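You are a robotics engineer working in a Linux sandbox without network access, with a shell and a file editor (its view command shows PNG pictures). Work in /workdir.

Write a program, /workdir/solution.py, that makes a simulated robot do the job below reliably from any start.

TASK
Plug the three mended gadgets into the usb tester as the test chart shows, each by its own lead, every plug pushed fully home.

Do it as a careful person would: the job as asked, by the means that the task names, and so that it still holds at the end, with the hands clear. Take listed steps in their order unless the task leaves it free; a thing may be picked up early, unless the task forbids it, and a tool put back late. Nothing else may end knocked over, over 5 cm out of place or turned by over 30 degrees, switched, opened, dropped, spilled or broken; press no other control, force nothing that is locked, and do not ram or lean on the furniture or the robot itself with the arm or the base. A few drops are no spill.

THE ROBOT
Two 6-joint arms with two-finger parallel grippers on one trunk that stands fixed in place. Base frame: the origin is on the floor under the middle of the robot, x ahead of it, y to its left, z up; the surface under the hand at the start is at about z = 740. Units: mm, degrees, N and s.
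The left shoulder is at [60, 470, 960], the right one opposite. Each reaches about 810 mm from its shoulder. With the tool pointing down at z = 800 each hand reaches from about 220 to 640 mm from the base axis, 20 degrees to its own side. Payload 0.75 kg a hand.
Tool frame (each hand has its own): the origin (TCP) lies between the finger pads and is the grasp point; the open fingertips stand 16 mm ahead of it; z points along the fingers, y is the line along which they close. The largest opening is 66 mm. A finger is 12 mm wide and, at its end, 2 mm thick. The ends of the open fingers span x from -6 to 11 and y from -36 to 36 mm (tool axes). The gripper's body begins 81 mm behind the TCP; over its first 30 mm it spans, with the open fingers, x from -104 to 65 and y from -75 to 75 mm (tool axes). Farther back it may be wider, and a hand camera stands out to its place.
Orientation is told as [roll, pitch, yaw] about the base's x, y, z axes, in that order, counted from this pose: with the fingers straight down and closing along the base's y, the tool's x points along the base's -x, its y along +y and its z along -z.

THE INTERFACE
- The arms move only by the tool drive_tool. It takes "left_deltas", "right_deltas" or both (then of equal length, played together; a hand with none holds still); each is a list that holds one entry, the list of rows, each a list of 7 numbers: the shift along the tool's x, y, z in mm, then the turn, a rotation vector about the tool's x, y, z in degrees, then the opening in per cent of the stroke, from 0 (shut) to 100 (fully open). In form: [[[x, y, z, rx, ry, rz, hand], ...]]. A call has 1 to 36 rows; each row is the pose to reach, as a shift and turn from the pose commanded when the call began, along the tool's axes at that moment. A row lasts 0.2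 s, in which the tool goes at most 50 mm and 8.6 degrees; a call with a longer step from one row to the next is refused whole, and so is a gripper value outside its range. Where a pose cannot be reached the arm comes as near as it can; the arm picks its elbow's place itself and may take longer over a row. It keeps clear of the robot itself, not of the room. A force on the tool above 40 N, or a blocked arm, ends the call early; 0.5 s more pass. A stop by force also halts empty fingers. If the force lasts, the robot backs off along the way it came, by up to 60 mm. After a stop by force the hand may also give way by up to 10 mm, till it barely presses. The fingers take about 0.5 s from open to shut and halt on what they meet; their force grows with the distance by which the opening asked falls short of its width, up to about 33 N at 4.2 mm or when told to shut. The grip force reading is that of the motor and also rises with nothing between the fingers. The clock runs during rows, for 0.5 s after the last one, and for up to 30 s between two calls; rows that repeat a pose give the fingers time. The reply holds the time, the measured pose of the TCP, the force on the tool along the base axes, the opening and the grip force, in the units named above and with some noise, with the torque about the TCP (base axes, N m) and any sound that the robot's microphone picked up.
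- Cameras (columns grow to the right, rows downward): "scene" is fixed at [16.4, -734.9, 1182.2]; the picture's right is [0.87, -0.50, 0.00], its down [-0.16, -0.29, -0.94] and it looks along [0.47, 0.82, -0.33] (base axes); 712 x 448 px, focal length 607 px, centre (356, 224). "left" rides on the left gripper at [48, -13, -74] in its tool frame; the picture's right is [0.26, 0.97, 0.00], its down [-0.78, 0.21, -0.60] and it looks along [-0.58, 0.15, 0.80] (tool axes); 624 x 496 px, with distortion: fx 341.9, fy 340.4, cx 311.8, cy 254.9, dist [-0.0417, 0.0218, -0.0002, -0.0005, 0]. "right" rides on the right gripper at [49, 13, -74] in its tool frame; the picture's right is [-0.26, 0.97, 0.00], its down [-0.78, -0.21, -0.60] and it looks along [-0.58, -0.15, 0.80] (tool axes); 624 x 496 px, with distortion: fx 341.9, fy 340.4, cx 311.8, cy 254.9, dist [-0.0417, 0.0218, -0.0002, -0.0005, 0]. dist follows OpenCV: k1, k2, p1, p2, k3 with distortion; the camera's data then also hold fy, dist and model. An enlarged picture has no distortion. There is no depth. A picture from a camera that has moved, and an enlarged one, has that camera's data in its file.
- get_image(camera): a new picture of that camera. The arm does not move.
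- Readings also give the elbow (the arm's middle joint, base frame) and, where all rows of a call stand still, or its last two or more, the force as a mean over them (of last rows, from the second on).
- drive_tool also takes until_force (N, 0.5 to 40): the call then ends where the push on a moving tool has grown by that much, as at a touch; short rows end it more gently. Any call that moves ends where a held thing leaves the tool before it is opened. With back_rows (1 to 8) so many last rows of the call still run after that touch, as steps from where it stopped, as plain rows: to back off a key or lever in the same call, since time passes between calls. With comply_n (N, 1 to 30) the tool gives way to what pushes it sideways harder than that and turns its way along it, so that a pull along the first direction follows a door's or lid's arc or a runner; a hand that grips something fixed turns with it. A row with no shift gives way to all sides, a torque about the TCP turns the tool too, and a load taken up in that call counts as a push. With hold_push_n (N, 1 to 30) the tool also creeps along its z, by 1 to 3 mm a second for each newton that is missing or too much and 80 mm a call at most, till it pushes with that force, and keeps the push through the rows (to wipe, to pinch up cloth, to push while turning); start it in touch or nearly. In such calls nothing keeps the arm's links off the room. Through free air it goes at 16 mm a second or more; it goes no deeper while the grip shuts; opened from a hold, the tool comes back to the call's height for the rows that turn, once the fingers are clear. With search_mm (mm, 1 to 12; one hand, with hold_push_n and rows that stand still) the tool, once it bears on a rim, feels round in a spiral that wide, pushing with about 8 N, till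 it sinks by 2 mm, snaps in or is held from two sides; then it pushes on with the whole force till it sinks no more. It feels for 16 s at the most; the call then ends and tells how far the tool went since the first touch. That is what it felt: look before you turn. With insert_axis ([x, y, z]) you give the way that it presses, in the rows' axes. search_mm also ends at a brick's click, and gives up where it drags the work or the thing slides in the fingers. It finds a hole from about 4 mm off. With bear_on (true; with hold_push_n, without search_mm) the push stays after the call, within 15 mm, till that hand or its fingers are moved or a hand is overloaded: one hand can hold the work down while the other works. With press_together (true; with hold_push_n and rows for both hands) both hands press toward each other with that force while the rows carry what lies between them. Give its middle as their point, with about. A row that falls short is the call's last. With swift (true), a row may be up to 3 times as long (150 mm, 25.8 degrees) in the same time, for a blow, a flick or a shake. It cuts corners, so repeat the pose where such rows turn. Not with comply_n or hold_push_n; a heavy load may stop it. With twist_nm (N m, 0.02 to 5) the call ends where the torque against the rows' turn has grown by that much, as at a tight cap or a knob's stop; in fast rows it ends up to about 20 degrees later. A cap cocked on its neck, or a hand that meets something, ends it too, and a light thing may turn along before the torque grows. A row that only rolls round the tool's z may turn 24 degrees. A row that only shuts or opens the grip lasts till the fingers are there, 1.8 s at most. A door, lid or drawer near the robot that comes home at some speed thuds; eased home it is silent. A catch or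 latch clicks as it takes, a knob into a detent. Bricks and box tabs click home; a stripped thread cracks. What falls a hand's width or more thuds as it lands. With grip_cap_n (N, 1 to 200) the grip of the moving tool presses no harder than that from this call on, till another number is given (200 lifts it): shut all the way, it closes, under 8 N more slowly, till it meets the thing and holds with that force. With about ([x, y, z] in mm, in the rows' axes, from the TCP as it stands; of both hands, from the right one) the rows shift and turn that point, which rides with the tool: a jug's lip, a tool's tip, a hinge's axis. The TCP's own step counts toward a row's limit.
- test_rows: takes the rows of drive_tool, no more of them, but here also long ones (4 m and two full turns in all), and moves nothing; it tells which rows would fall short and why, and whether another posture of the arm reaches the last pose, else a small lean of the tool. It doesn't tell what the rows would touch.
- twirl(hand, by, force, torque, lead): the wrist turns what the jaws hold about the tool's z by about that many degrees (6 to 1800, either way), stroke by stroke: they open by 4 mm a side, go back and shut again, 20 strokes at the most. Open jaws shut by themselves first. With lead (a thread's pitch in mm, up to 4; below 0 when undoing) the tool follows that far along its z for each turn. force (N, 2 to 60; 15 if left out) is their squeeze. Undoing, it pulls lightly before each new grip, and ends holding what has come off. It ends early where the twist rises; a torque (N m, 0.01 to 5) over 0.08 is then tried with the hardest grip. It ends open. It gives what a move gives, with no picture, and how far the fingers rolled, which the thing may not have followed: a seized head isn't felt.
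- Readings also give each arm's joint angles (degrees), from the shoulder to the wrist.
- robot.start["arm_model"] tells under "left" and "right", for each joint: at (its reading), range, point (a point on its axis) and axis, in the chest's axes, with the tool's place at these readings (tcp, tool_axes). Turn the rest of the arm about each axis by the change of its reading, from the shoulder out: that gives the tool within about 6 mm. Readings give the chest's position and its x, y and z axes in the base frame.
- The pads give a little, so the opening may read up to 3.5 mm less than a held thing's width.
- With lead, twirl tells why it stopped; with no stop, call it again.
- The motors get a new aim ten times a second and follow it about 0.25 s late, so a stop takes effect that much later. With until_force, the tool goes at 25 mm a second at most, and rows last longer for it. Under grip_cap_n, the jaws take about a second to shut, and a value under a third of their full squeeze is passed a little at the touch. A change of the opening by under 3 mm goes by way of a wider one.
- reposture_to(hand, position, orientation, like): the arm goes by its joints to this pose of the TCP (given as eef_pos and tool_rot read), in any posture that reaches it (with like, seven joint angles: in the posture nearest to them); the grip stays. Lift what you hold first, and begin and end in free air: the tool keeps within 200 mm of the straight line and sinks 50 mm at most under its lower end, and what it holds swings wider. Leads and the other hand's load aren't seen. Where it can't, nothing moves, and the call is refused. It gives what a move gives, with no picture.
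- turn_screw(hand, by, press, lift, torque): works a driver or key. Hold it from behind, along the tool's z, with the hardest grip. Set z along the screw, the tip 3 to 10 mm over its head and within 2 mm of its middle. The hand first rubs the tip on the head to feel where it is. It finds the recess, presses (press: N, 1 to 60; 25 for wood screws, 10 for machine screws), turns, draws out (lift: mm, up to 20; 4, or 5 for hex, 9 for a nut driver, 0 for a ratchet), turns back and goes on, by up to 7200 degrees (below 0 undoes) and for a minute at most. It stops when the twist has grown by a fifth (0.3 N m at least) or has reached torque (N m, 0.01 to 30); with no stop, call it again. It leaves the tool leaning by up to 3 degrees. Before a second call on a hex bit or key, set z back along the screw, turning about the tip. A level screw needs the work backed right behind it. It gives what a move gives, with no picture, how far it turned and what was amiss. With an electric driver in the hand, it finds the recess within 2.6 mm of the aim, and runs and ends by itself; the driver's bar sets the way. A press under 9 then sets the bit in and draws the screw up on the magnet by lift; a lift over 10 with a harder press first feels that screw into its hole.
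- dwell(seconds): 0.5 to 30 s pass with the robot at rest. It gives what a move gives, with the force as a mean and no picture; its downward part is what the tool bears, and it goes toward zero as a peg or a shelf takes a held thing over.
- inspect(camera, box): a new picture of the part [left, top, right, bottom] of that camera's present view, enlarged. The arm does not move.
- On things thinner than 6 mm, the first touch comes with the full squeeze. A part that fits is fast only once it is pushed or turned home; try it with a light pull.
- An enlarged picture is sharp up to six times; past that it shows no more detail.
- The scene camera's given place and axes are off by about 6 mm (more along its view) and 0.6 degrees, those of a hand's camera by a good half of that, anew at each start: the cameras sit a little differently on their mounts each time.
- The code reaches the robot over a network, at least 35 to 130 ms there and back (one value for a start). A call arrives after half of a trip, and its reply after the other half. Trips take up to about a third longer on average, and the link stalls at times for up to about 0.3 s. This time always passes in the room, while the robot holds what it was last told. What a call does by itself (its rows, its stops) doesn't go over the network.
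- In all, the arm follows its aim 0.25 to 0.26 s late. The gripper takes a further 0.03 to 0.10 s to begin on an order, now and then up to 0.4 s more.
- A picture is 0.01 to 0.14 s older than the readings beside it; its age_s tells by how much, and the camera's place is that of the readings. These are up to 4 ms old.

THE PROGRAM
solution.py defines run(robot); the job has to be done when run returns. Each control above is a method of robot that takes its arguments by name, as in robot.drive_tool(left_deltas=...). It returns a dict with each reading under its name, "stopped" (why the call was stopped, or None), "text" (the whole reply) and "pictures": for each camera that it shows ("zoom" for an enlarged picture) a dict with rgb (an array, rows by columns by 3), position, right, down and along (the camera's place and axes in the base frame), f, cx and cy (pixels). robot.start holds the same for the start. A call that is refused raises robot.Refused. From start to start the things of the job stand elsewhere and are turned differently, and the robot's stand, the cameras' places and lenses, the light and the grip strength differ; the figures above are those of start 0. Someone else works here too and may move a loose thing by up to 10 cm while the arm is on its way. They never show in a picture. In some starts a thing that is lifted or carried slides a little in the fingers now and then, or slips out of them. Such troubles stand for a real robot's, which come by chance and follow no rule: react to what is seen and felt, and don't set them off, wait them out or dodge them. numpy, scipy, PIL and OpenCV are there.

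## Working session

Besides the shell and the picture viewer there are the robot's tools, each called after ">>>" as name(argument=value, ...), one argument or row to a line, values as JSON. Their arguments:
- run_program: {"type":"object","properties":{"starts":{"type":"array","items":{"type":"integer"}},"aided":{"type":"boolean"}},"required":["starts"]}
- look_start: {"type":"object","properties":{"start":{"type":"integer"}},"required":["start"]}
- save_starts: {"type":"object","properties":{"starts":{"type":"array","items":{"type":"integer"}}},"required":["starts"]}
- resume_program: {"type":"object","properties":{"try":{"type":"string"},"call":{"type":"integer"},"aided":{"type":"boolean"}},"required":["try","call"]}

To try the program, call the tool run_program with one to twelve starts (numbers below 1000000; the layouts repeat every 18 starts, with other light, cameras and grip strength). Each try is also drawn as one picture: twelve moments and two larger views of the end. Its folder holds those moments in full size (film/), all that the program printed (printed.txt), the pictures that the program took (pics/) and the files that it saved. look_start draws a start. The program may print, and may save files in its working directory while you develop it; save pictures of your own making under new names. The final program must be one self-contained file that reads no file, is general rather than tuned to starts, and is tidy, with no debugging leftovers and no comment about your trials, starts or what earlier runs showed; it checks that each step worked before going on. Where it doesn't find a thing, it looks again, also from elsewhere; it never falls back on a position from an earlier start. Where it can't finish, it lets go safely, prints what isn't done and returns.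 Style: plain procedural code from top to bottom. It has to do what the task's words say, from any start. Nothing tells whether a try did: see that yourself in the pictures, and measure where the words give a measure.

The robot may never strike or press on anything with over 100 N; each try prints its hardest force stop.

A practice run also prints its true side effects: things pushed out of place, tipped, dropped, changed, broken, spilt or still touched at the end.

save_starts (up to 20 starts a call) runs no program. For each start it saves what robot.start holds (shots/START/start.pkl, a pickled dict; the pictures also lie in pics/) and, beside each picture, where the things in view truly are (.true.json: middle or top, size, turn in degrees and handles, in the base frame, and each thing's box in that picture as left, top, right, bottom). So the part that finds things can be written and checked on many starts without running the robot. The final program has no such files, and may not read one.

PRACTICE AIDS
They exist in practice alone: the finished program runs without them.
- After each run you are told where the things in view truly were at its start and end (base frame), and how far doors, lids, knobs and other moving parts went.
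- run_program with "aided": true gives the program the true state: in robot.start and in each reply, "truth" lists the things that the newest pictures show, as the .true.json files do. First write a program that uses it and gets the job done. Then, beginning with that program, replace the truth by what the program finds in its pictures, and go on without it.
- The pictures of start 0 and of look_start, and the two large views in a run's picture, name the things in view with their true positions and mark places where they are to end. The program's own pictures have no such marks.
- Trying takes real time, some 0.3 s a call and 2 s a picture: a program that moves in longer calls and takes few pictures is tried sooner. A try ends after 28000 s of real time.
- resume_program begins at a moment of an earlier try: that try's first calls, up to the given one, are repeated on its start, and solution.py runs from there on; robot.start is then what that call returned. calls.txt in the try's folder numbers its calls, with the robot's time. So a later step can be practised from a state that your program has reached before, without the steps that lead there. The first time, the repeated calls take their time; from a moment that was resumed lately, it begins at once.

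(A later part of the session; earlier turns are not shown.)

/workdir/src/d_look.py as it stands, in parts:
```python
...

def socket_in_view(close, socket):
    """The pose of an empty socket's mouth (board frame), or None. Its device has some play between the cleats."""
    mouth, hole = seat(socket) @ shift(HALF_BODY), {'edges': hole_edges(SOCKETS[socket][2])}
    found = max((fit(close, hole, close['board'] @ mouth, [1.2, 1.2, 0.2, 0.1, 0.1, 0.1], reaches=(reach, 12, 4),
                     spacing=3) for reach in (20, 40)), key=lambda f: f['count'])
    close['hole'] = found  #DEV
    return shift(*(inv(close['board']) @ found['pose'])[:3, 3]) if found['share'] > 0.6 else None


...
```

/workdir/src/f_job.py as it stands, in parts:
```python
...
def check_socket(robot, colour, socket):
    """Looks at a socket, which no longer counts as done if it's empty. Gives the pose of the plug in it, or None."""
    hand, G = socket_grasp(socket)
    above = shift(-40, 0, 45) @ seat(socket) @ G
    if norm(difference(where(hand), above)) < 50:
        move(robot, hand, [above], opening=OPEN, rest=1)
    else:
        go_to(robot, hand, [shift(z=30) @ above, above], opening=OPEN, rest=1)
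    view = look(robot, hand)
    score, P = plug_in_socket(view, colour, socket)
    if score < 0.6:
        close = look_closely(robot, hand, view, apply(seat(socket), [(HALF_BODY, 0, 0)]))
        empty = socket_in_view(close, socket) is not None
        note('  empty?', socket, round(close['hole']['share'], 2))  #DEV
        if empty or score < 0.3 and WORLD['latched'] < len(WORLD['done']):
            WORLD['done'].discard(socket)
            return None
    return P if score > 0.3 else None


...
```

```bash
cd /workdir; grep -v -E 'look (left|right)|push|poke|more|reach|down|standoff|held|saw' runs/028_start140/log.txt | cut -c1-200 | tail -70; grep -h 'empty?' -B1 runs/028_*/log.txt | grep -v '^--' | paste - - | awk '{print $1,$4,$5,$6,$7, "|", $NF}' | head -80
```

```text
[5]   mount left 0.91785955 [ 0.3  -1.47  3.75]
[8]   mount right 0.85633564 [-2.75 -3.28  0.48]
[10] DIRECT black zapper right -25.0 583.77 570.62
[13]   close 0.72 [ -36.08 -186.93    5.86   -0.18    0.16  -89.96] truth [ -35. -186.    6.] -90 tilt 90 [752.0, 764.0]
[18] FAULT 20 [ -34.98 -105.56   71.63   -0.31  -25.29    0.04]
[20] TROUBLE fake slip
[24]   in socket zapper 0.0 False
[25]   empty? zapper 0.99
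[29] DIRECT black zapper right -35.0 534.56 548.24
[32]   close 0.85 [ -25.93 -130.29    5.63   -0.6     0.91  -25.42] truth [ -26. -130.    7.] -25 tilt 88 [752.0, 765.0]
[38] FAULT 20 [ -36.24 -125.53   69.07    0.19  -34.89  -25.38]
[40] TROUBLE fake slip
[44]   in socket zapper 0.14 [-5.13 -5.44  0.04  0.01  0.02  7.67]
[45]   empty? zapper 0.99
[47] DIRECT black zapper right -35.0 546.45 548.24
[50]   close 0.83 [ -26.35 -145.91    5.66   -0.38    0.84  -36.98] truth [ -27. -145.    6.] -37 tilt 88 [752.0, 765.0]
[77] DONE black zapper 144.7
[98] PULLED 1 0 19 [  23.4  -111.12   51.35   -2.47  -36.51    1.17]
[103] DIRECT black port B left -30.0 504.36 512.73
[106]   close 0.82 [-35.57 207.58   5.34  -0.11   0.01  87.62] truth [-33. 208.   5.] 88 tilt 90 [752.0, 763.0]
[118] FAULT 3 [ 18.3   64.61  46.4   -0.35 -30.06  -0.99]
[120] TROUBLE fake slip
[124]   in socket port B 0.3 [-1.36 -1.14 -0.03  0.07 -0.05  6.54]
[125]   empty? port B 0.99
[129] DIRECT black port B left -30.0 480.59 512.73
[132]   close 0.62 [ 29.81  66.76   5.54   0.19   0.04 -20.91] truth [27. 68. 11.] -21 tilt 98 [754.0, 772.0]
[161] DONE black port B 295.7
[166] DIRECT orange battery right -30.0 536.45 477.48
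[169]   close 0.65 [ -86.1  -222.22    4.98    0.08   -0.12  -90.1 ] truth [ -86. -220.    5.] -90 tilt 90 [752.0, 762.0]
[190] DONE orange battery 349.3
[197] DIRECT orange port C left -30.0 518.79 550.99
[200]   close 0.8 [-92.73 130.44   5.4    0.12   0.    88.09] truth [-91. 131.   5.] 88 tilt 90 [752.0, 763.0]
[228] DONE orange port C 420.2
[232] DIRECT white night light left -30.0 427.6 412.05
[235]   close 0.81 [-136.83  217.29    5.16   -0.16   -0.16   90.09] truth [-134.  216.    5.] 90 tilt 90 [752.0, 762.0]
[256] DONE white night light 473.0
[263] DIRECT white port A left -30.0 511.45 477.13
[267]   close 0.7 [-135.27  -88.54    5.67   -0.07   -0.24  -98.27] truth [-135.  -88.    5.] -99 tilt 90 [752.0, 763.0]
[300] DONE white port A 602.6
[304]   in socket night light 0.9 [-0.57 -0.87  0.09 -0.09 -0.45  0.04]
[304] RECHECK night light False 0.0 truth [ 41. 227.  34.] -1 tilt 91 [780.0, 791.0]
[306]   in socket port A 0.81 [-3.42 -1.53  0.03 -0.22  0.35  0.44]
[306] RECHECK port A False 0.4 truth [ 41. 112.  33.] 0 tilt 94 [778.0, 792.0]
[308]   in socket port B 0.59 [-0.08 -0.74 -0.02 -0.17 -0.06 -0.24]
[309]   empty? port B 0.27
[309] RECHECK port B False -0.2 truth [41. 61. 34.] 0 tilt 90 [780.0, 791.0]
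[311]   in socket port C 0.88 [-0.7  -0.59  0.24 -0.22 -0.79  0.07]
[311] RECHECK port C False 0.1 truth [41.  8. 34.] 0 tilt 91 [780.0, 791.0]
[314]   in socket zapper 0.48 [-4.73 -3.28 -2.05  0.08 -5.7   0.61]
[315]   empty? zapper 0.37
[315] RECHECK zapper False 0.6 truth [  33. -109.   35.] -1 tilt 99 [777.0, 797.0]
[317]   in socket battery 0.87 [ 1.63  0.66 -1.35  0.23 -5.36  0.34]
[317] RECHECK battery False 0.3 truth [  38. -226.   34.] 0 tilt 91 [780.0, 791.0]
[318] END 644.5 1302.24 109.46
[43] zapper 0.46 [-4.75 -0.75 | 0.41
[79] port B 0.32 [-1.08 | 0.99
[105] port B 0.41 [-0.77 | 0.99
[299] port B 0.38 [-1.37 | 0.99
[305] zapper 0.47 [ 2.32 | 0.11
[311] port B 0.41 [-0.66 | 0.99
[364] zapper 0.47 [-0.26 0.49 | 0.12
[24] zapper 0.0 False [25] | 0.99
[44] zapper 0.14 [-5.13 -5.44 | 0.99
[124] port B 0.3 [-1.36 | 0.99
[308] port B 0.59 [-0.08 | 0.27
[314] zapper 0.48 [-4.73 -3.28 | 0.37
[33] zapper 0.17 [-0.06 -5.74 | 0.99
[98] port B 0.59 [ | 0.5
[131] battery 0.0 False [132] | 0.99
[286] night light 0.0 False | 0.58
[296] zapper 0.39 [ 0.86 | 0.14
[302] night light 0.0 False | 0.77
[346] night light 0.0 False | 0.01
[381] night light 0.0 False | 0.01
[411] night light 0.0 False | 0.0
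[440] night light 0.0 False | 0.0
[476] zapper 0.42 [ 2.65 | 0.12
[482] night light 0.0 False | 0.0
[511] night light 0.0 False | 0.0
[541] night light 0.0 False | 0.0
[571] night light 0.0 False | 0.0
[601] night light 0.0 False | 0.0
[638] zapper 0.41 [ 2.56 | 0.14
[644] night light 0.0 False | 0.01
[674] night light 0.0 False | 0.0
[705] night light 0.0 False | 0.0
[734] night light 0.0 False | 0.0
[765] night light 0.0 False | 0.0
[801] zapper 0.42 [ 2.55 | 0.14
[26] zapper 0.22 [-11.59 -4.05 | 0.99
[110] battery 0.0 False [111] | 0.99
[170] port C 0.0 False | 0.99
[291] port B 0.59 [ | 0.11
[295] port C 0.16 [-8.93 | 0.99
[298] zapper 0.55 [ 2.26 | 0.06
[303] port C 0.16 [ | 0.99
[356] zapper 0.54 [ 2.08 | 0.14
[26] zapper 0.0 False [27] | 0.99
[77] port B 0.0 False | 0.99
[109] port B 0.44 [-0.27 | 0.48
[274] port B 0.56 [ | 0.24
[280] zapper 0.5 [ 0.79 | 0.11
[283] battery 0.0 False [284] | 0.99
[286] battery 0.0 False [287] | 0.99
[323] port B 0.59 [ | 0.24
[329] zapper 0.5 [ 2.69 | 0.04
[32] zapper 0.23 [-6.51 -5.78 | 0.99
[61] zapper 0.19 [-6.35 -4.01 | 0.99
[284] port C 0.0 False | 0.99
[287] zapper 0.47 [ 1.65 | 0.24
[292] port C 0.0 False | 0.99
[340] zapper 0.47 [ 1.5 | 0.25
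```

View /workdir/runs/028_start140/film.png

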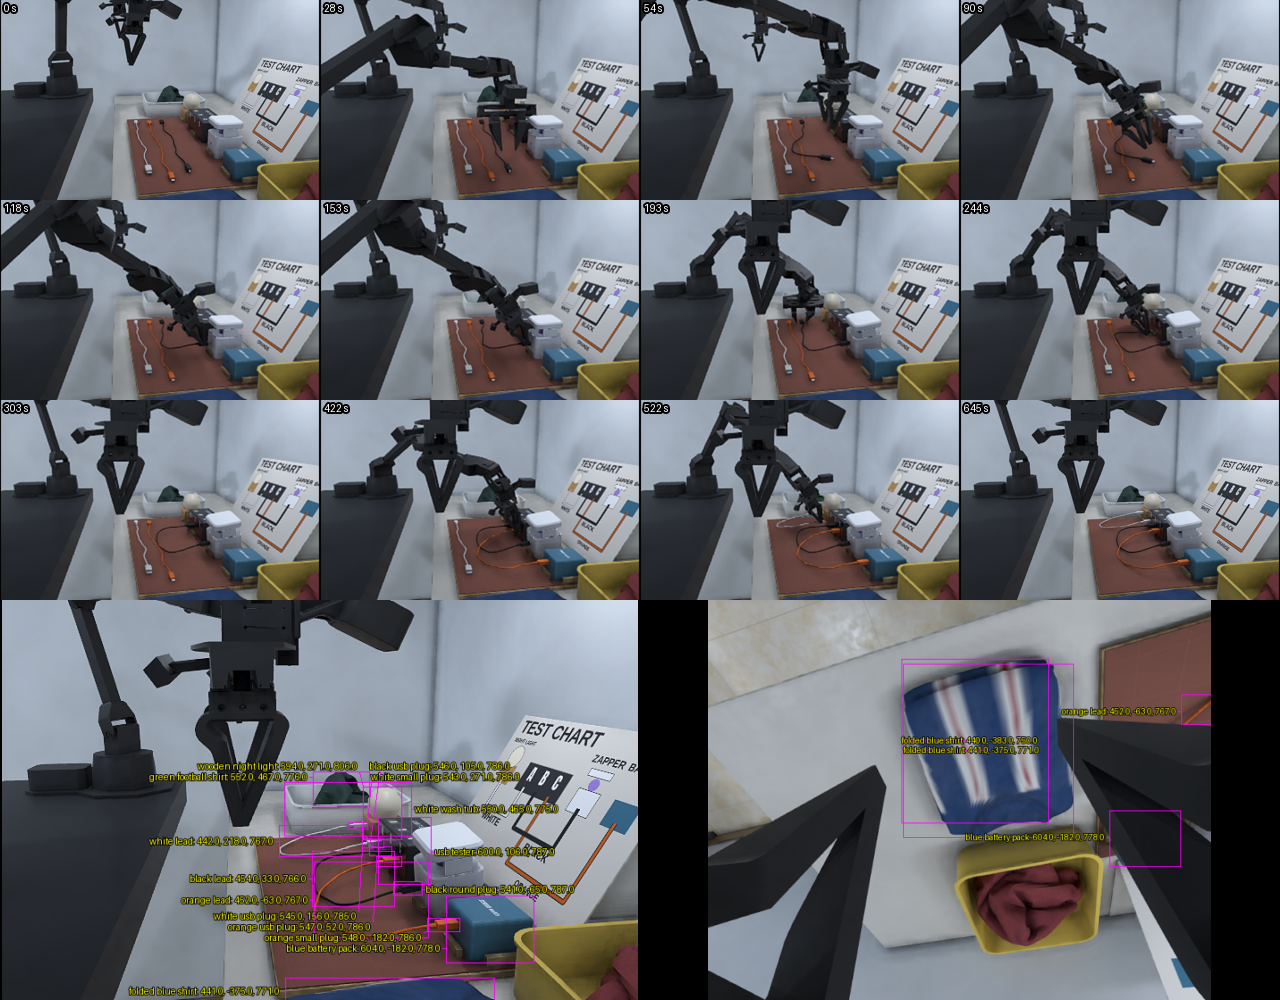

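```bash
cd /workdir; sed -n '/^\[263\]/,/^\[304\]/p' runs/028_start140/log.txt | cut -c1-200 | grep -v 'look left'; echo; cat runs/02[3-8]*/log.txt runs/01[3467]*/log.txt | grep RECHECK | grep truth | awk '{for(i=1;i<=NF;i++) if($i=="tilt") print $(i+1)}' | sort -n | uniq -c
```

```text
[263]   look right 0.64 395 jump 0.2
[263]   saw white usb 0.81 [-135.19  -88.87    5.48    0.06   -0.02  -98.05] truth [-135.  -88.    5.] -99 tilt 90 [752.0, 763.0]
[263] DIRECT white port A left -30.0 511.45 477.13
[267]   close 0.7 [-135.27  -88.54    5.67   -0.07   -0.24  -98.27] truth [-135.  -88.    5.] -99 tilt 90 [752.0, 763.0]
[268]   down [ 1.2  -0.04 -1.35  0.27  0.16  0.15]
[269]   down [ 0.1   0.6  -1.46  0.27  0.08 -0.21]
[270]   down [ 2.49 -1.16  2.88 -0.41 -0.54  0.18]
[271]   down [-1.47  1.25 -1.18  0.08  0.35  0.12]
[274]   held 14.7 0.31 slip [-2.36  0.09  0.43  0.27  0.22  0.02]
[280]   held 14.7 0.3 slip [-0.19  0.   -0.06  0.07  0.22 -0.25]
[280]   reach 477.05 True [ 37.86  42.4   81.95 -29.73  36.2   64.19] [ -3.76  -0.03  12.18  -0.4  -30.44   0.43] [ 0.65 -0.    0.36 -3.1  -0.75 -0.72 15.92 -4.93  0.85 -0.18  0.23 -0.23]
[280]   standoff port A mouth [-0.39 -0.99  0.02] 0.83 bias [ 2.61  1.8   2.4   0.2  -0.24 -0.19] step 0
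[282]   poke [ 0.21 -1.03  1.05  0.31  0.24 -0.12] [-10.   7.   3.]
[284]   poke [ 0.62 -0.8   0.79 -0.06 -0.   -0.06] [-10.   7.   3.]
[286]   poke [ 0.72 -0.34  0.17  0.01  0.14 -0.05] [-10.   6.   3.]
[288]   poke [-0.14  0.36 -1.37 -0.03  0.   -0.15] [-11.   6.   3.]
[290]   poke [-0.89  1.59 -0.92 -0.09  0.53  0.26] [-12.   6.   3.]
[292]   poke [-0.14 -0.3  -0.11  0.07 -0.37 -0.33] [-8.  5.  1.]
[292]   push [ 54.46 113.01  33.41] 0.0 False 10
[293]   push [ 55.38 112.88  32.96] 3.6 False 14
[294]   push [ 56.61 112.94  33.1 ] 6.4 False 18
[295]   push [ 57.85 112.77  33.09] 9.0 False 21
[296]   push [ 58.23 112.69  33.08] 10.2 False 22
[297]   push [ 61.99 112.9   33.35] 10.1 snap 22
[298]   more [ 62.28 112.83  33.3 ] 11.8 24
[299]   more [ 62.49 112.71  33.26] 14.4 27
[300] DONE white port A 602.6

      1 86
      3 88
      5 89
     62 90
    163 91
     22 92
      3 93
      1 94
      1 96
      4 99
```

```bash
cd /workdir; python3 - <<'EOF'
p='src/d_look.py'; s=open(p).read()
s=s.replace('''def socket_in_view(close, socket):
    """The pose of an empty socket's mouth (board frame), or None. Its device has some play between the cleats."""''','''def socket_in_view(close, socket, share=0.6):
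    """The pose of a socket's mouth (board frame) if this share of its rim shows, or None. Its device has some play."""''')
s=s.replace("[:3, 3]) if found['share'] > 0.6 else None","[:3, 3]) if found['share'] > share else None")
open(p,'w').write(s)
p='src/f_job.py'; s=open(p).read()
s=s.replace("empty = socket_in_view(close, socket) is not None","empty = socket_in_view(close, socket, 0.75) is not None")
open(p,'w').write(s)
EOF
./build.sh; python3 dev/lint.py; awk 'length>120' solution.py; wc solution.py; cp solution.py dev/clean_3.py; grep -n -E 'DEV|note\(|truth|pickle|open\(' solution.py; sed -n '/^def find_plug/,/^def check_hold/p;/^def check_socket/,/^def free_hands/p;/^def run/,$p' solution.py
```

```text
shadows colour in edge_candidates
shadows colour in colour_map
shadows colour in best_plug
shadows colour in plugs_in_view
shadows colour in held_plug
shadows socket in socket_in_view
shadows colour in plug_in_socket
shadows socket in plug_in_socket
shadows socket in seat
shadows socket in direct_grasp
shadows socket in socket_grasp
shadows colour in relay
shadows socket in relay
shadows colour in look_down
shadows sockets in look_down
shadows colour in find_plug
shadows colour in see_held
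shadows colour in pick_up
shadows colour in face_socket
shadows socket in face_socket
shadows colour in plug_in
shadows socket in plug_in
shadows colour in check_socket
shadows socket in check_socket
shadows socket in press_home
shadows colour in fetch
shadows socket in fetch
shadows colour in connect
shadows socket in connect
shadows colour in recheck
shadows socket in recheck
shadows colour in check_all
shadows socket in check_all
shadows colour in connect_all
shadows socket in connect_all
shadows colour in run
unused {'run'}
 1283  8712 64840 solution.py
19:DEVICES = {'tester': (62.05, 84.8, 80, 69.5, 2.5, DARK), 'night light': (228.2, 35.1, 70, 45.9, 4, WOOD),
193:    for y, half, depth, height, radius, material in DEVICES.values():
def find_plug(robot, colour, kind):
    """Looks for a loose plug, first where it was last seen, then all over the board. Gives the view and its pose."""
    spots = [(x, y) for x in (-50, -125, 15) for y in (170, -170, 0)]
    if (colour, kind) in WORLD['plugs']:
        last = WORLD['plugs'][colour, kind][:2, 3]
        spots = [last] + sorted(spots, key=lambda spot: norm(spot - last))
    best = (0, None, None)
    for count, spot in enumerate(spots):
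        for _ in range(2):
            view = look_down(robot, *spot)
            if (colour, kind) not in view['plugs']:
                break
            score, P = view['plugs'][colour, kind]
            far, spot = norm(P[:2, 3] - spot) > 40, P[:2, 3]
            best = max(best, (score - 0.15 * far, P, view), key=lambda option: option[0])
            if not far:
                break
        if best[0] > 0.62 - 0.03 * count:
            WORLD['plugs'][colour, kind] = best[1]
            return best[2], best[1]
    raise Trouble(f"the {colour} {kind} plug isn't to be seen")


def check_hold(hand, kind):
def check_socket(robot, colour, socket):
    """Looks at a socket, which no longer counts as done if it's empty. Gives the pose of the plug in it, or None."""
    hand, G = socket_grasp(socket)
    above = shift(-40, 0, 45) @ seat(socket) @ G
    if norm(difference(where(hand), above)) < 50:
        move(robot, hand, [above], opening=OPEN, rest=1)
    else:
        go_to(robot, hand, [shift(z=30) @ above, above], opening=OPEN, rest=1)
    view = look(robot, hand)
    score, P = plug_in_socket(view, colour, socket)
    if score < 0.6:
        close = look_closely(robot, hand, view, apply(seat(socket), [(HALF_BODY, 0, 0)]))
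        empty = socket_in_view(close, socket, 0.75) is not None
        if empty or score < 0.3 and WORLD['latched'] < len(WORLD['done']):
            WORLD['done'].discard(socket)
            return None
    return P if score > 0.3 else None


def press_home(robot, socket, P):
    """Grips a plug that sticks in its socket at P, which turns it straight, and pushes it on."""
    kind, (hand, G) = SOCKETS[socket][2], socket_grasp(socket)
    tip = shift(HALF_BODY + PLUGS[kind][2])
    straight = shift(P[0, 3], (P @ tip)[1, 3], P[2, 3])
    goal = straight @ G
    move(robot, hand, [shift(z=25) @ goal], speed=15)
    lower_onto(robot, hand, goal, sideways=0.8)
    friction = force_on(hand, grip(robot, hand, 0)) - [4, 0, 0]
    push_home(robot, hand, kind, inv(where(hand)) @ straight @ tip, friction)


def free_hands(robot, lay_down=True):
def run(robot):
    set_up_arms(robot.start)
    WORLD.update(plugs={}, tried=set(), done=set(), snapped=False, latched=0)
    try:
        survey(robot)
        connect_all(robot)
    except (Trouble, robot.Refused) as trouble:
        print(trouble)
    if 'board' in WORLD:
        clear_hands(robot)
    missing = [f'{colour} lead to {s}' for colour, s in ENDS if s not in WORLD['done']]
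    if not missing and WORLD['latched'] < len(ENDS):
        missing = ['a plug was heard to come loose and not to latch again']
    print('Not done: ' + ', '.join(missing) if missing else 'All six plugs are home.')
```

>>> run_program(
  starts=[147,148,149,150,151,152,153,154,155,156,157,158],
)

```text
start 147: the program ran to its end; ended at 463 s after 216 calls; force stops 0; side effects: none; picture: runs/029_start147/film.png
truly, at the start (base frame, mm): white lead middle [314.0, -31.0, 754.0]; white small plug middle [317.0, 165.0, 757.0], turned -1.0 degrees; white usb plug middle [311.0, -227.0, 757.0], turned 179.0 degrees; orange lead middle [363.0, -61.0, 754.0]; orange usb plug middle [366.0, 150.0, 757.0], turned -1.0 degrees; orange small plug middle [361.0, -271.0, 757.0], turned 179.0 degrees; black lead middle [413.0, -42.0, 754.0]; black usb plug middle [417.0, 155.0, 757.0], turned -1.0 degrees; black round plug middle [411.0, -239.0, 758.0], turned 179.0 degrees; usb tester middle [544.0, 8.0, 787.0], turned -91.0 degrees; wooden night light middle [542.0, 174.0, 806.0], turned -91.0 degrees; brown work board middle [449.0, -52.0, 752.0], turned -91.0 degrees; pocket bug zapper middle [542.0, -159.0, 804.0], turned -91.0 degrees; green football shirt middle [502.0, 367.0, 776.0]; blue battery pack middle [540.0, -280.0, 778.0], turned -91.0 degrees; white wash tub middle [500.0, 365.0, 775.0], turned -90.0 degrees
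truly, at the end (base frame, mm): white lead middle [392.0, 124.0, 768.0]; white small plug middle [493.0, 174.0, 786.0], turned -91.0 degrees; white usb plug middle [493.0, 60.0, 786.0], turned -91.0 degrees; orange lead middle [394.0, -157.0, 767.0]; orange usb plug middle [492.0, -44.0, 786.0], turned -90.0 degrees; orange small plug middle [487.0, -279.0, 786.0], turned -91.0 degrees; black lead middle [399.0, -65.0, 768.0]; black usb plug middle [492.0, 8.0, 786.0], turned -91.0 degrees; black round plug middle [490.0, -158.0, 786.0], turned -91.0 degrees; folded blue shirt middle [391.0, -475.0, 771.0], turned -89.0 degrees; folded blue shirt middle [390.0, -483.0, 750.0], turned -91.0 degrees; green football shirt middle [502.0, 367.0, 776.0]; white wash tub middle [500.0, 365.0, 775.0], turned -90.0 degrees; blue battery pack middle [543.0, -280.0, 778.0], turned -91.0 degrees; wooden night light middle [544.0, 174.0, 806.0], turned -91.0 degrees; pocket bug zapper middle [544.0, -159.0, 804.0], turned -91.0 degrees
All six plugs are home.

start 148: the program ran to its end; ended at 441 s after 210 calls; force stops 0; side effects: none; picture: runs/029_start148/film.png
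truly, at the start (base frame, mm): white lead middle [289.0, -133.0, 754.0]; white small plug middle [293.0, 63.0, 757.0], turned -1.0 degrees; white usb plug middle [285.0, -329.0, 757.0], turned 179.0 degrees; orange lead middle [338.0, -164.0, 754.0]; orange usb plug middle [343.0, 48.0, 757.0], turned -1.0 degrees; orange small plug middle [335.0, -374.0, 757.0], turned 179.0 degrees; black lead middle [388.0, -144.0, 754.0]; black usb plug middle [393.0, 52.0, 757.0], turned -1.0 degrees; black round plug middle [385.0, -341.0, 758.0], turned 179.0 degrees; wooden night light middle [518.0, 71.0, 806.0], turned -91.0 degrees; usb tester middle [520.0, -95.0, 787.0], turned -91.0 degrees; brown work board middle [424.0, -155.0, 752.0], turned -91.0 degrees; pocket bug zapper middle [517.0, -262.0, 804.0], turned -91.0 degrees; blue battery pack middle [514.0, -383.0, 778.0], turned -91.0 degrees; green football shirt middle [502.0, 267.0, 776.0]; folded blue shirt middle [391.0, -575.0, 771.0], turned -89.0 degrees
truly, at the end (base frame, mm): white lead middle [368.0, 24.0, 769.0]; white small plug middle [470.0, 72.0, 786.0], turned -91.0 degrees; white usb plug middle [469.0, -40.0, 786.0], turned -91.0 degrees; orange lead middle [369.0, -257.0, 768.0]; orange usb plug middle [466.0, -144.0, 786.0], turned -91.0 degrees; orange small plug middle [461.0, -381.0, 786.0], turned -91.0 degrees; black lead middle [369.0, -175.0, 768.0]; black usb plug middle [468.0, -92.0, 786.0], turned -91.0 degrees; black round plug middle [464.0, -260.0, 786.0], turned -91.0 degrees; folded blue shirt middle [391.0, -575.0, 771.0], turned -89.0 degrees; blue battery pack middle [516.0, -383.0, 778.0], turned -91.0 degrees; pocket bug zapper middle [519.0, -261.0, 804.0],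 turned -91.0 degrees; green football shirt middle [502.0, 267.0, 776.0]; folded blue shirt middle [390.0, -583.0, 750.0], turned -91.0 degrees; white wash tub middle [500.0, 265.0, 775.0], turned -90.0 degrees; brown work board middle [425.0, -155.0, 752.0], turned -91.0 degrees
All six plugs are home.

start 149: the program ran to its end; ended at 559 s after 252 calls; force stops 0; side effects: none; picture: runs/029_start149/film.png
truly, at the start (base frame, mm): white lead middle [347.0, -77.0, 754.0]; white small plug middle [355.0, 118.0, 757.0], turned -2.0 degrees; white usb plug middle [340.0, -273.0, 757.0], turned 178.0 degrees; orange lead middle [396.0, -109.0, 754.0]; orange usb plug middle [404.0, 102.0, 757.0], turned -2.0 degrees; orange small plug middle [388.0, -319.0, 757.0], turned 178.0 degrees; black lead middle [446.0, -91.0, 754.0]; black usb plug middle [454.0, 105.0, 757.0], turned -2.0 degrees; black round plug middle [440.0, -287.0, 758.0], turned 178.0 degrees; wooden night light middle [580.0, 122.0, 806.0], turned -92.0 degrees; brown work board middle [482.0, -102.0, 752.0], turned -92.0 degrees; pocket bug zapper middle [573.0, -211.0, 804.0], turned -92.0 degrees; usb tester middle [579.0, -44.0, 787.0], turned -92.0 degrees; blue battery pack middle [568.0, -332.0, 778.0], turned -92.0 degrees; folded blue shirt middle [441.0, -525.0, 771.0], turned -89.0 degrees
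truly, at the end (base frame, mm): white lead middle [429.0, 76.0, 769.0]; white small plug middle [532.0, 123.0, 786.0], turned -92.0 degrees; white usb plug middle [529.0, 10.0, 786.0], turned -92.0 degrees; orange lead middle [426.0, -201.0, 768.0]; orange usb plug middle [525.0, -93.0, 786.0], turned -92.0 degrees; orange small plug middle [515.0, -329.0, 786.0], turned -92.0 degrees; black lead middle [428.0, -120.0, 767.0]; black usb plug middle [527.0, -41.0, 786.0], turned -92.0 degrees; black round plug middle [521.0, -208.0, 786.0], turned -92.0 degrees; folded blue shirt middle [441.0, -525.0, 771.0], turned -89.0 degrees; folded blue shirt middle [440.0, -533.0, 750.0], turned -91.0 degrees; green football shirt middle [552.0, 317.0, 776.0]; blue battery pack middle [570.0, -331.0, 778.0], turned -92.0 degrees; white wash tub middle [550.0, 315.0, 775.0], turned -90.0 degrees; pocket bug zapper middle [575.0, -210.0, 804.0], turned -92.0 degrees; brown work board middle [483.0, -102.0, 752.0], turned -92.0 degrees
All six plugs are home.

start 150: the program ran to its end; ended at 471 s after 215 calls; force stops 0; side effects: none; picture: runs/029_start150/film.png
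truly, at the start (base frame, mm): white lead middle [293.0, -38.0, 754.0]; white small plug middle [289.0, 158.0, 757.0], turned 1.0 degrees; white usb plug middle [298.0, -234.0, 757.0], turned -179.0 degrees; orange lead middle [343.0, -67.0, 754.0]; orange usb plug middle [339.0, 145.0, 757.0], turned 1.0 degrees; orange small plug middle [349.0, -277.0, 757.0], turned -179.0 degrees; black lead middle [393.0, -45.0, 754.0]; black usb plug middle [389.0, 151.0, 757.0], turned 1.0 degrees; black round plug middle [398.0, -242.0, 758.0], turned -179.0 degrees; usb tester middle [522.0, 10.0, 787.0], turned -89.0 degrees; brown work board middle [429.0, -54.0, 752.0], turned -89.0 degrees; wooden night light middle [513.0, 176.0, 806.0], turned -89.0 degrees; pocket bug zapper middle [526.0, -157.0, 804.0], turned -89.0 degrees; blue battery pack middle [529.0, -278.0, 778.0], turned -89.0 degrees; folded blue shirt middle [391.0, -475.0, 771.0], turned -89.0 degrees; folded blue shirt middle [390.0, -483.0, 750.0], turned -91.0 degrees
truly, at the end (base frame, mm): white lead middle [365.0, 121.0, 768.0]; white small plug middle [465.0, 174.0, 785.0], turned -90.0 degrees; white usb plug middle [469.0, 59.0, 786.0], turned -88.0 degrees; orange lead middle [378.0, -161.0, 767.0]; orange usb plug middle [471.0, -44.0, 786.0], turned -88.0 degrees; orange small plug middle [475.0, -279.0, 786.0], turned -89.0 degrees; black lead middle [379.0, -69.0, 768.0]; black usb plug middle [470.0, 8.0, 786.0], turned -89.0 degrees; black round plug middle [474.0, -158.0, 786.0], turned -89.0 degrees; folded blue shirt middle [391.0, -475.0, 771.0], turned -89.0 degrees; folded blue shirt middle [390.0, -483.0, 750.0], turned -91.0 degrees; green football shirt middle [502.0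, 367.0, 776.0]; white wash tub middle [500.0, 365.0, 775.0], turned -90.0 degrees; blue battery pack middle [531.0, -278.0, 778.0], turned -89.0 degrees; wooden night light middle [516.0, 175.0, 806.0], turned -89.0 degrees; pocket bug zapper middle [528.0, -157.0, 804.0], turned -89.0 degrees
All six plugs are home.

start 151: the program ran to its end; ended at 472 s after 214 calls; force stops 0; side effects: none; picture: runs/029_start151/film.png
truly, at the start (base frame, mm): white lead middle [317.0, -24.0, 754.0]; white small plug middle [321.0, 171.0, 757.0], turned -1.0 degrees; white usb plug middle [313.0, -220.0, 757.0], turned 179.0 degrees; orange lead middle [366.0, -55.0, 754.0]; orange usb plug middle [371.0, 156.0, 757.0], turned -1.0 degrees; orange small plug middle [362.0, -265.0, 757.0], turned 179.0 degrees; black lead middle [416.0, -36.0, 754.0]; black usb plug middle [421.0, 160.0, 757.0], turned -1.0 degrees; black round plug middle [413.0, -233.0, 758.0], turned 179.0 degrees; pocket bug zapper middle [545.0, -154.0, 804.0], turned -91.0 degrees; brown work board middle [452.0, -47.0, 752.0], turned -91.0 degrees; usb tester middle [548.0, 13.0, 787.0], turned -91.0 degrees; wooden night light middle [546.0, 179.0, 806.0], turned -91.0 degrees; blue battery pack middle [542.0, -275.0, 778.0], turned -91.0 degrees; folded blue shirt middle [391.0, -475.0, 771.0], turned -89.0 degrees
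truly, at the end (base frame, mm): white lead middle [396.0, 130.0, 768.0]; white small plug middle [498.0, 179.0, 786.0], turned -91.0 degrees; white usb plug middle [497.0, 65.0, 785.0], turned -91.0 degrees; orange lead middle [397.0, -148.0, 768.0]; orange usb plug middle [495.0, -38.0, 786.0], turned -91.0 degrees; orange small plug middle [488.0, -273.0, 786.0], turned -91.0 degrees; black lead middle [398.0, -68.0, 767.0]; black usb plug middle [496.0, 13.0, 786.0], turned -91.0 degrees; black round plug middle [492.0, -152.0, 786.0], turned -91.0 degrees; folded blue shirt middle [391.0, -475.0, 771.0], turned -89.0 degrees; folded blue shirt middle [390.0, -483.0, 750.0], turned -91.0 degrees; green football shirt middle [502.0, 367.0, 776.0]; white wash tub middle [500.0, 365.0, 775.0], turned -90.0 degrees; blue battery pack middle [544.0, -275.0, 778.0], turned -91.0 degrees; wooden night light middle [549.0, 179.0, 806.0], turned -91.0 degrees; pocket bug zapper middle [547.0, -153.0, 804.0], turned -91.0 degrees
All six plugs are home.

start 152: the program ran to its end; ended at 477 s after 228 calls; force stops 0; side effects: none; picture: runs/029_start152/film.png
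truly, at the start (base frame, mm): white lead middle [305.0, -29.0, 754.0]; white small plug middle [312.0, 166.0, 757.0], turned -2.0 degrees; white usb plug middle [299.0, -225.0, 757.0], turned 178.0 degrees; orange lead middle [354.0, -61.0, 754.0]; orange usb plug middle [362.0, 151.0, 757.0], turned -2.0 degrees; orange small plug middle [347.0, -271.0, 757.0], turned 178.0 degrees; black lead middle [404.0, -42.0, 754.0]; black usb plug middle [412.0, 154.0, 757.0], turned -2.0 degrees; black round plug middle [398.0, -239.0, 758.0], turned 178.0 degrees; usb tester middle [537.0, 5.0, 787.0], turned -92.0 degrees; brown work board middle [440.0, -53.0, 752.0], turned -92.0 degrees; wooden night light middle [538.0, 171.0, 806.0], turned -92.0 degrees; pocket bug zapper middle [531.0, -162.0, 804.0], turned -92.0 degrees; blue battery pack middle [527.0, -283.0, 778.0], turned -92.0 degrees; folded blue shirt middle [391.0, -475.0, 771.0], turned -89.0 degrees; folded blue shirt middle [390.0, -483.0, 750.0], turned -91.0 degrees
truly, at the end (base frame, mm): white lead middle [386.0, 124.0, 769.0]; white small plug middle [489.0, 172.0, 786.0], turned -92.0 degrees; white usb plug middle [486.0, 58.0, 786.0], turned -92.0 degrees; orange lead middle [383.0, -157.0, 767.0]; orange usb plug middle [483.0, -46.0, 786.0], turned -91.0 degrees; orange small plug middle [473.0, -280.0, 786.0], turned -92.0 degrees; black lead middle [387.0, -69.0, 768.0]; black usb plug middle [485.0, 6.0, 786.0], turned -92.0 degrees; black round plug middle [479.0, -159.0, 786.0], turned -92.0 degrees; folded blue shirt middle [391.0, -475.0, 771.0], turned -89.0 degrees; folded blue shirt middle [390.0, -483.0, 750.0], turned -91.0 degrees; green football shirt middle [502.0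, 367.0, 776.0]; white wash tub middle [500.0, 365.0, 775.0], turned -90.0 degrees; blue battery pack middle [529.0, -283.0, 778.0], turned -92.0 degrees; pocket bug zapper middle [533.0, -161.0, 804.0], turned -92.0 degrees; wooden night light middle [540.0, 170.0, 806.0], turned -92.0 degrees
All six plugs are home.

start 153: the program ran to its end; ended at 475 s after 220 calls; force stops 0; side effects: none; picture: runs/029_start153/film.png
truly, at the start (base frame, mm): white lead middle [265.0, -133.0, 754.0]; white small plug middle [270.0, 62.0, 757.0], turned -1.0 degrees; white usb plug middle [261.0, -329.0, 757.0], turned 179.0 degrees; orange lead middle [314.0, -164.0, 754.0]; orange usb plug middle [319.0, 47.0, 757.0], turned -1.0 degrees; orange small plug middle [310.0, -374.0, 757.0], turned 179.0 degrees; black lead middle [364.0, -145.0, 754.0]; black usb plug middle [369.0, 51.0, 757.0], turned -1.0 degrees; black round plug middle [361.0, -342.0, 758.0], turned 179.0 degrees; brown work board middle [400.0, -156.0, 752.0], turned -91.0 degrees; usb tester middle [496.0, -96.0, 787.0], turned -91.0 degrees; wooden night light middle [495.0, 70.0, 806.0], turned -91.0 degrees; pocket bug zapper middle [492.0, -263.0, 804.0], turned -91.0 degrees; blue battery pack middle [490.0, -384.0, 778.0], turned -91.0 degrees; folded blue shirt middle [341.0, -575.0, 771.0], turned -89.0 degrees; green football shirt middle [452.0, 267.0, 776.0]
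truly, at the end (base frame, mm): white lead middle [344.0, 23.0, 769.0]; white small plug middle [447.0, 71.0, 786.0], turned -91.0 degrees; white usb plug middle [445.0, -41.0, 786.0], turned -92.0 degrees; orange lead middle [345.0, -258.0, 768.0]; orange usb plug middle [442.0, -145.0, 786.0], turned -92.0 degrees; orange small plug middle [436.0, -382.0, 786.0], turned -91.0 degrees; black lead middle [346.0, -176.0, 768.0]; black round plug middle [440.0, -262.0, 786.0], turned -91.0 degrees; green football shirt middle [452.0, 267.0, 776.0]; blue battery pack middle [492.0, -383.0, 778.0], turned -91.0 degrees; pocket bug zapper middle [495.0, -263.0, 804.0], turned -91.0 degrees; white wash tub middle [450.0, 265.0, 775.0], turned -90.0 degrees; folded blue shirt middle [341.0, -575.0, 771.0], turned -89.0 degrees; folded blue shirt middle [340.0, -583.0, 750.0], turned -91.0 degrees; brown work board middle [402.0, -155.0, 752.0], turned -91.0 degrees; usb tester middle [498.0, -95.0, 787.0], turned -92.0 degrees
All six plugs are home.

start 154: the program ran to its end; ended at 443 s after 213 calls; force stops 0; side effects: none; picture: runs/029_start154/film.png
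truly, at the start (base frame, mm): white lead middle [342.0, -31.0, 754.0]; white small plug middle [343.0, 165.0, 757.0], turned 0.0 degrees; white usb plug middle [341.0, -227.0, 757.0], turned 180.0 degrees; orange lead middle [391.0, -61.0, 754.0]; orange usb plug middle [393.0, 151.0, 757.0], turned 0.0 degrees; orange small plug middle [391.0, -271.0, 757.0], turned 180.0 degrees; black lead middle [441.0, -41.0, 754.0]; black usb plug middle [443.0, 155.0, 757.0], turned 0.0 degrees; black round plug middle [441.0, -238.0, 758.0], turned 180.0 degrees; wooden night light middle [568.0, 176.0, 806.0], turned -90.0 degrees; usb tester middle [572.0, 10.0, 787.0], turned -90.0 degrees; brown work board middle [477.0, -51.0, 752.0], turned -90.0 degrees; pocket bug zapper middle [571.0, -157.0, 804.0], turned -90.0 degrees; blue battery pack middle [571.0, -278.0, 778.0], turned -90.0 degrees; folded blue shirt middle [441.0, -475.0, 771.0], turned -89.0 degrees; folded blue shirt middle [440.0, -483.0, 750.0], turned -91.0 degrees
truly, at the end (base frame, mm): white lead middle [418.0, 125.0, 769.0]; white small plug middle [519.0, 176.0, 786.0], turned -90.0 degrees; white usb plug middle [520.0, 61.0, 786.0], turned -90.0 degrees; orange lead middle [423.0, -156.0, 767.0]; orange usb plug middle [520.0, -42.0, 786.0], turned -90.0 degrees; orange small plug middle [517.0, -277.0, 786.0], turned -90.0 degrees; black lead middle [426.0, -69.0, 768.0]; black usb plug middle [520.0, 10.0, 786.0], turned -90.0 degrees; black round plug middle [519.0, -156.0, 786.0], turned -90.0 degrees; folded blue shirt middle [441.0, -475.0, 771.0], turned -89.0 degrees; folded blue shirt middle [440.0, -483.0, 750.0], turned -91.0 degrees; green football shirt middle [552.0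, 367.0, 776.0]; white wash tub middle [550.0, 365.0, 775.0], turned -90.0 degrees; blue battery pack middle [573.0, -278.0, 778.0], turned -90.0 degrees; wooden night light middle [570.0, 176.0, 806.0], turned -90.0 degrees; pocket bug zapper middle [573.0, -156.0, 804.0], turned -90.0 degrees
All six plugs are home.

start 155: the program ran to its end; ended at 473 s after 220 calls; force stops 0; side effects: none; picture: runs/029_start155/film.png
truly, at the start (base frame, mm): white lead middle [312.0, -32.0, 754.0]; white small plug middle [304.0, 163.0, 757.0], turned 2.0 degrees; white usb plug middle [319.0, -228.0, 757.0], turned -178.0 degrees; orange lead middle [362.0, -60.0, 754.0]; orange usb plug middle [354.0, 151.0, 757.0], turned 2.0 degrees; orange small plug middle [371.0, -270.0, 757.0], turned -178.0 degrees; black lead middle [411.0, -38.0, 754.0]; black usb plug middle [404.0, 158.0, 757.0], turned 2.0 degrees; black round plug middle [420.0, -235.0, 758.0], turned -178.0 degrees; blue battery pack middle [551.0, -269.0, 778.0], turned -88.0 degrees; pocket bug zapper middle [546.0, -148.0, 804.0], turned -88.0 degrees; folded blue shirt middle [391.0, -475.0, 771.0], turned -89.0 degrees; folded blue shirt middle [390.0, -483.0, 750.0], turned -91.0 degrees; wooden night light middle [528.0, 185.0, 806.0], turned -88.0 degrees; brown work board middle [447.0, -47.0, 752.0], turned -88.0 degrees; usb tester middle [540.0, 19.0, 787.0], turned -88.0 degrees
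truly, at the end (base frame, mm): white lead middle [381.0, 126.0, 768.0]; white small plug middle [480.0, 182.0, 786.0], turned -88.0 degrees; white usb plug middle [485.0, 68.0, 786.0], turned -87.0 degrees; orange lead middle [398.0, -153.0, 767.0]; orange usb plug middle [490.0, -36.0, 786.0], turned -87.0 degrees; orange small plug middle [497.0, -271.0, 786.0], turned -88.0 degrees; black lead middle [396.0, -66.0, 768.0]; black usb plug middle [487.0, 16.0, 786.0], turned -88.0 degrees; black round plug middle [494.0, -149.0, 786.0], turned -88.0 degrees; folded blue shirt middle [391.0, -475.0, 771.0], turned -89.0 degrees; folded blue shirt middle [390.0, -483.0, 750.0], turned -91.0 degrees; green football shirt middle [502.0, 367.0, 776.0]; white wash tub middle [500.0, 365.0, 775.0], turned -90.0 degrees; blue battery pack middle [553.0, -269.0, 778.0], turned -88.0 degrees; wooden night light middle [531.0, 184.0, 806.0], turned -88.0 degrees; pocket bug zapper middle [548.0, -148.0, 804.0], turned -88.0 degrees
All six plugs are home.

start 156: the program ran to its end; ended at 1969 s after 864 calls; force stops 0; side effects: none; picture: runs/029_start156/film.png
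truly, at the start (base frame, mm): white lead middle [344.0, -26.0, 754.0]; white small plug middle [345.0, 169.0, 757.0], turned 0.0 degrees; white usb plug middle [343.0, -223.0, 757.0], turned 180.0 degrees; orange lead middle [393.0, -57.0, 754.0]; orange usb plug middle [395.0, 155.0, 757.0], turned 0.0 degrees; orange small plug middle [393.0, -267.0, 757.0], turned 180.0 degrees; black lead middle [443.0, -36.0, 754.0]; black usb plug middle [445.0, 160.0, 757.0], turned 0.0 degrees; black round plug middle [443.0, -233.0, 758.0], turned 180.0 degrees; brown work board middle [479.0, -47.0, 752.0], turned -90.0 degrees; usb tester middle [574.0, 15.0, 787.0], turned -90.0 degrees; wooden night light middle [570.0, 181.0, 806.0], turned -90.0 degrees; pocket bug zapper middle [574.0, -152.0, 804.0], turned -90.0 degrees; blue battery pack middle [573.0, -273.0, 778.0], turned -90.0 degrees; folded blue shirt middle [441.0, -475.0, 771.0], turned -89.0 degrees; folded blue shirt middle [440.0, -483.0, 750.0], turned -91.0 degrees
truly, at the end (base frame, mm): white lead middle [422.0, 116.0, 766.0]; white small plug middle [522.0, 180.0, 786.0], turned -90.0 degrees; white usb plug middle [522.0, 65.0, 785.0], turned -89.0 degrees; orange lead middle [448.0, 8.0, 786.0]; orange usb plug middle [445.0, 74.0, 760.0], turned 152.0 degrees; orange small plug middle [460.0, -163.0, 772.0], turned -67.0 degrees; black lead middle [427.0, -59.0, 766.0]; black usb plug middle [522.0, 14.0, 786.0], turned -90.0 degrees; black round plug middle [521.0, -152.0, 786.0], turned -91.0 degrees; folded blue shirt middle [441.0, -475.0, 771.0], turned -89.0 degrees; folded blue shirt middle [440.0, -483.0, 750.0], turned -91.0 degrees; green football shirt middle [552.0, 367.0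, 776.0]; white wash tub middle [550.0, 365.0, 775.0], turned -90.0 degrees; blue battery pack middle [575.0, -273.0, 778.0], turned -91.0 degrees; wooden night light middle [573.0, 180.0, 806.0], turned -90.0 degrees; pocket bug zapper middle [575.0, -152.0, 804.0], turned -91.0 degrees
orange lead to port C: the right arm was stopped in row 19 (right hand): the held thing left the tool; the commanded pose is now the measured one
orange lead to port C: the orange usb plug doesn't lie where it was seen
orange lead to port C: the orange usb plug doesn't lie where it was seen
orange lead to port C: the orange usb plug doesn't lie where it was seen
orange lead to port C: the orange usb plug doesn't lie where it was seen
orange lead to battery: the orange small plug doesn't lie where it was seen
orange lead to battery: the orange small plug doesn't lie where it was seen
orange lead to battery: the orange small plug doesn't lie where it was seen
orange lead to battery: the orange small plug doesn't lie where it was seen
orange lead to battery: the orange small plug doesn't lie where it was seen
orange lead to port C: the orange usb plug isn't to be seen
orange lead to port C: the orange usb plug isn't to be seen
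orange lead to port C: the orange usb plug isn't to be seen
orange lead to port C: the orange usb plug isn't to be seen
orange lead to port C: the left hand doesn't hold the plug
orange lead to battery: the left hand doesn't hold the plug
orange lead to battery: the left hand doesn't hold the plug
orange lead to battery: the left hand doesn't hold the plug
orange lead to battery: the orange small plug doesn't lie where it was seen
orange lead to battery: the left hand doesn't hold the plug
orange lead to port C: the orange usb plug doesn't lie where it was seen
orange lead to port C: the orange usb plug doesn't lie where it was seen
orange lead to port C: the left hand doesn't hold the plug
orange lead to port C: the orange usb plug doesn't lie where it was seen
orange lead to port C: the left hand doesn't hold the plug
orange lead to battery: the left hand doesn't hold the plug
orange lead to battery: the left hand doesn't hold the plug
orange lead to battery: the left hand doesn't hold the plug
orange lead to battery: the left hand doesn't hold the plug
orange lead to battery: the left hand doesn't hold the plug
orange lead to port C: the left hand doesn't hold the plug
orange lead to port C: the orange usb plug isn't to be seen
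orange lead to port C: the orange usb plug isn't to be seen
orange lead to port C: the orange usb plug doesn't lie where it was seen
orange lead to port C: the orange usb plug isn't to be seen
Not done: orange lead to battery, orange lead to port C

start 157: the program ran to its end; ended at 459 s after 213 calls; force stops 0; side effects: none; picture: runs/029_start157/film.png
truly, at the start (base frame, mm): white lead middle [296.0, -26.0, 754.0]; white small plug middle [295.0, 169.0, 757.0], turned 0.0 degrees; white usb plug middle [297.0, -222.0, 757.0], turned -180.0 degrees; orange lead middle [346.0, -56.0, 754.0]; orange usb plug middle [345.0, 156.0, 757.0], turned 0.0 degrees; orange small plug middle [348.0, -266.0, 757.0], turned -180.0 degrees; black lead middle [396.0, -35.0, 754.0]; black usb plug middle [395.0, 161.0, 757.0], turned 0.0 degrees; black round plug middle [397.0, -232.0, 758.0], turned -180.0 degrees; wooden night light middle [520.0, 183.0, 806.0], turned -90.0 degrees; usb tester middle [526.0, 17.0, 787.0], turned -90.0 degrees; brown work board middle [431.0, -45.0, 752.0], turned -90.0 degrees; pocket bug zapper middle [527.0, -150.0, 804.0], turned -90.0 degrees; blue battery pack middle [528.0, -271.0, 778.0], turned -90.0 degrees; green football shirt middle [502.0, 367.0, 776.0]; white wash tub middle [500.0, 365.0, 775.0], turned -90.0 degrees
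truly, at the end (base frame, mm): white lead middle [371.0, 130.0, 768.0]; white small plug middle [472.0, 182.0, 786.0], turned -90.0 degrees; white usb plug middle [474.0, 68.0, 785.0], turned -90.0 degrees; orange lead middle [379.0, -151.0, 767.0]; orange usb plug middle [474.0, -35.0, 786.0], turned -89.0 degrees; orange small plug middle [474.0, -271.0, 785.0], turned -90.0 degrees; black lead middle [381.0, -58.0, 768.0]; black usb plug middle [474.0, 16.0, 786.0], turned -90.0 degrees; black round plug middle [475.0, -149.0, 786.0], turned -90.0 degrees; folded blue shirt middle [391.0, -475.0, 771.0], turned -89.0 degrees; folded blue shirt middle [390.0, -483.0, 750.0], turned -91.0 degrees; green football shirt middle [502.0, 367.0, 776.0]; white wash tub middle [500.0, 365.0, 775.0], turned -90.0 degrees; blue battery pack middle [530.0, -271.0, 778.0], turned -90.0 degrees; wooden night light middle [523.0, 183.0, 806.0], turned -90.0 degrees; pocket bug zapper middle [529.0, -149.0, 804.0], turned -90.0 degrees
All six plugs are home.

start 158: the program ran to its end; ended at 501 s after 215 calls; force stops 0; side effects: none; picture: runs/029_start158/film.png
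truly, at the start (base frame, mm): white lead middle [369.0, 62.0, 754.0]; white small plug middle [366.0, 257.0, 757.0], turned 1.0 degrees; white usb plug middle [371.0, -135.0, 757.0], turned -179.0 degrees; orange lead middle [419.0, 32.0, 754.0]; orange usb plug middle [416.0, 244.0, 757.0], turned 1.0 degrees; orange small plug middle [422.0, -178.0, 757.0], turned -179.0 degrees; black lead middle [468.0, 53.0, 754.0]; black usb plug middle [466.0, 249.0, 757.0], turned 1.0 degrees; black round plug middle [472.0, -144.0, 758.0], turned -179.0 degrees; wooden night light middle [591.0, 273.0, 806.0], turned -89.0 degrees; usb tester middle [598.0, 107.0, 787.0], turned -89.0 degrees; brown work board middle [504.0, 43.0, 752.0], turned -89.0 degrees; pocket bug zapper middle [601.0, -60.0, 804.0], turned -89.0 degrees; folded blue shirt middle [441.0, -375.0, 771.0], turned -89.0 degrees; blue battery pack middle [602.0, -181.0, 778.0], turned -89.0 degrees; folded blue shirt middle [440.0, -383.0, 750.0], turned -91.0 degrees
truly, at the end (base frame, mm): white lead middle [443.0, 219.0, 769.0]; white small plug middle [543.0, 271.0, 786.0], turned -89.0 degrees; white usb plug middle [545.0, 156.0, 786.0], turned -89.0 degrees; orange lead middle [454.0, -59.0, 768.0]; orange usb plug middle [547.0, 52.0, 786.0], turned -89.0 degrees; black lead middle [453.0, 20.0, 767.0]; black usb plug middle [546.0, 104.0, 786.0], turned -89.0 degrees; black round plug middle [549.0, -61.0, 786.0], turned -89.0 degrees; folded blue shirt middle [441.0, -375.0, 771.0], turned -89.0 degrees; folded blue shirt middle [440.0, -383.0, 750.0], turned -91.0 degrees; green football shirt middle [552.0, 467.0, 776.0]; white wash tub middle [550.0, 465.0, 775.0], turned -90.0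 degrees; wooden night light middle [594.0, 272.0, 806.0], turned -89.0 degrees; blue battery pack middle [604.0, -181.0, 778.0], turned -90.0 degrees
All six plugs are home.
```

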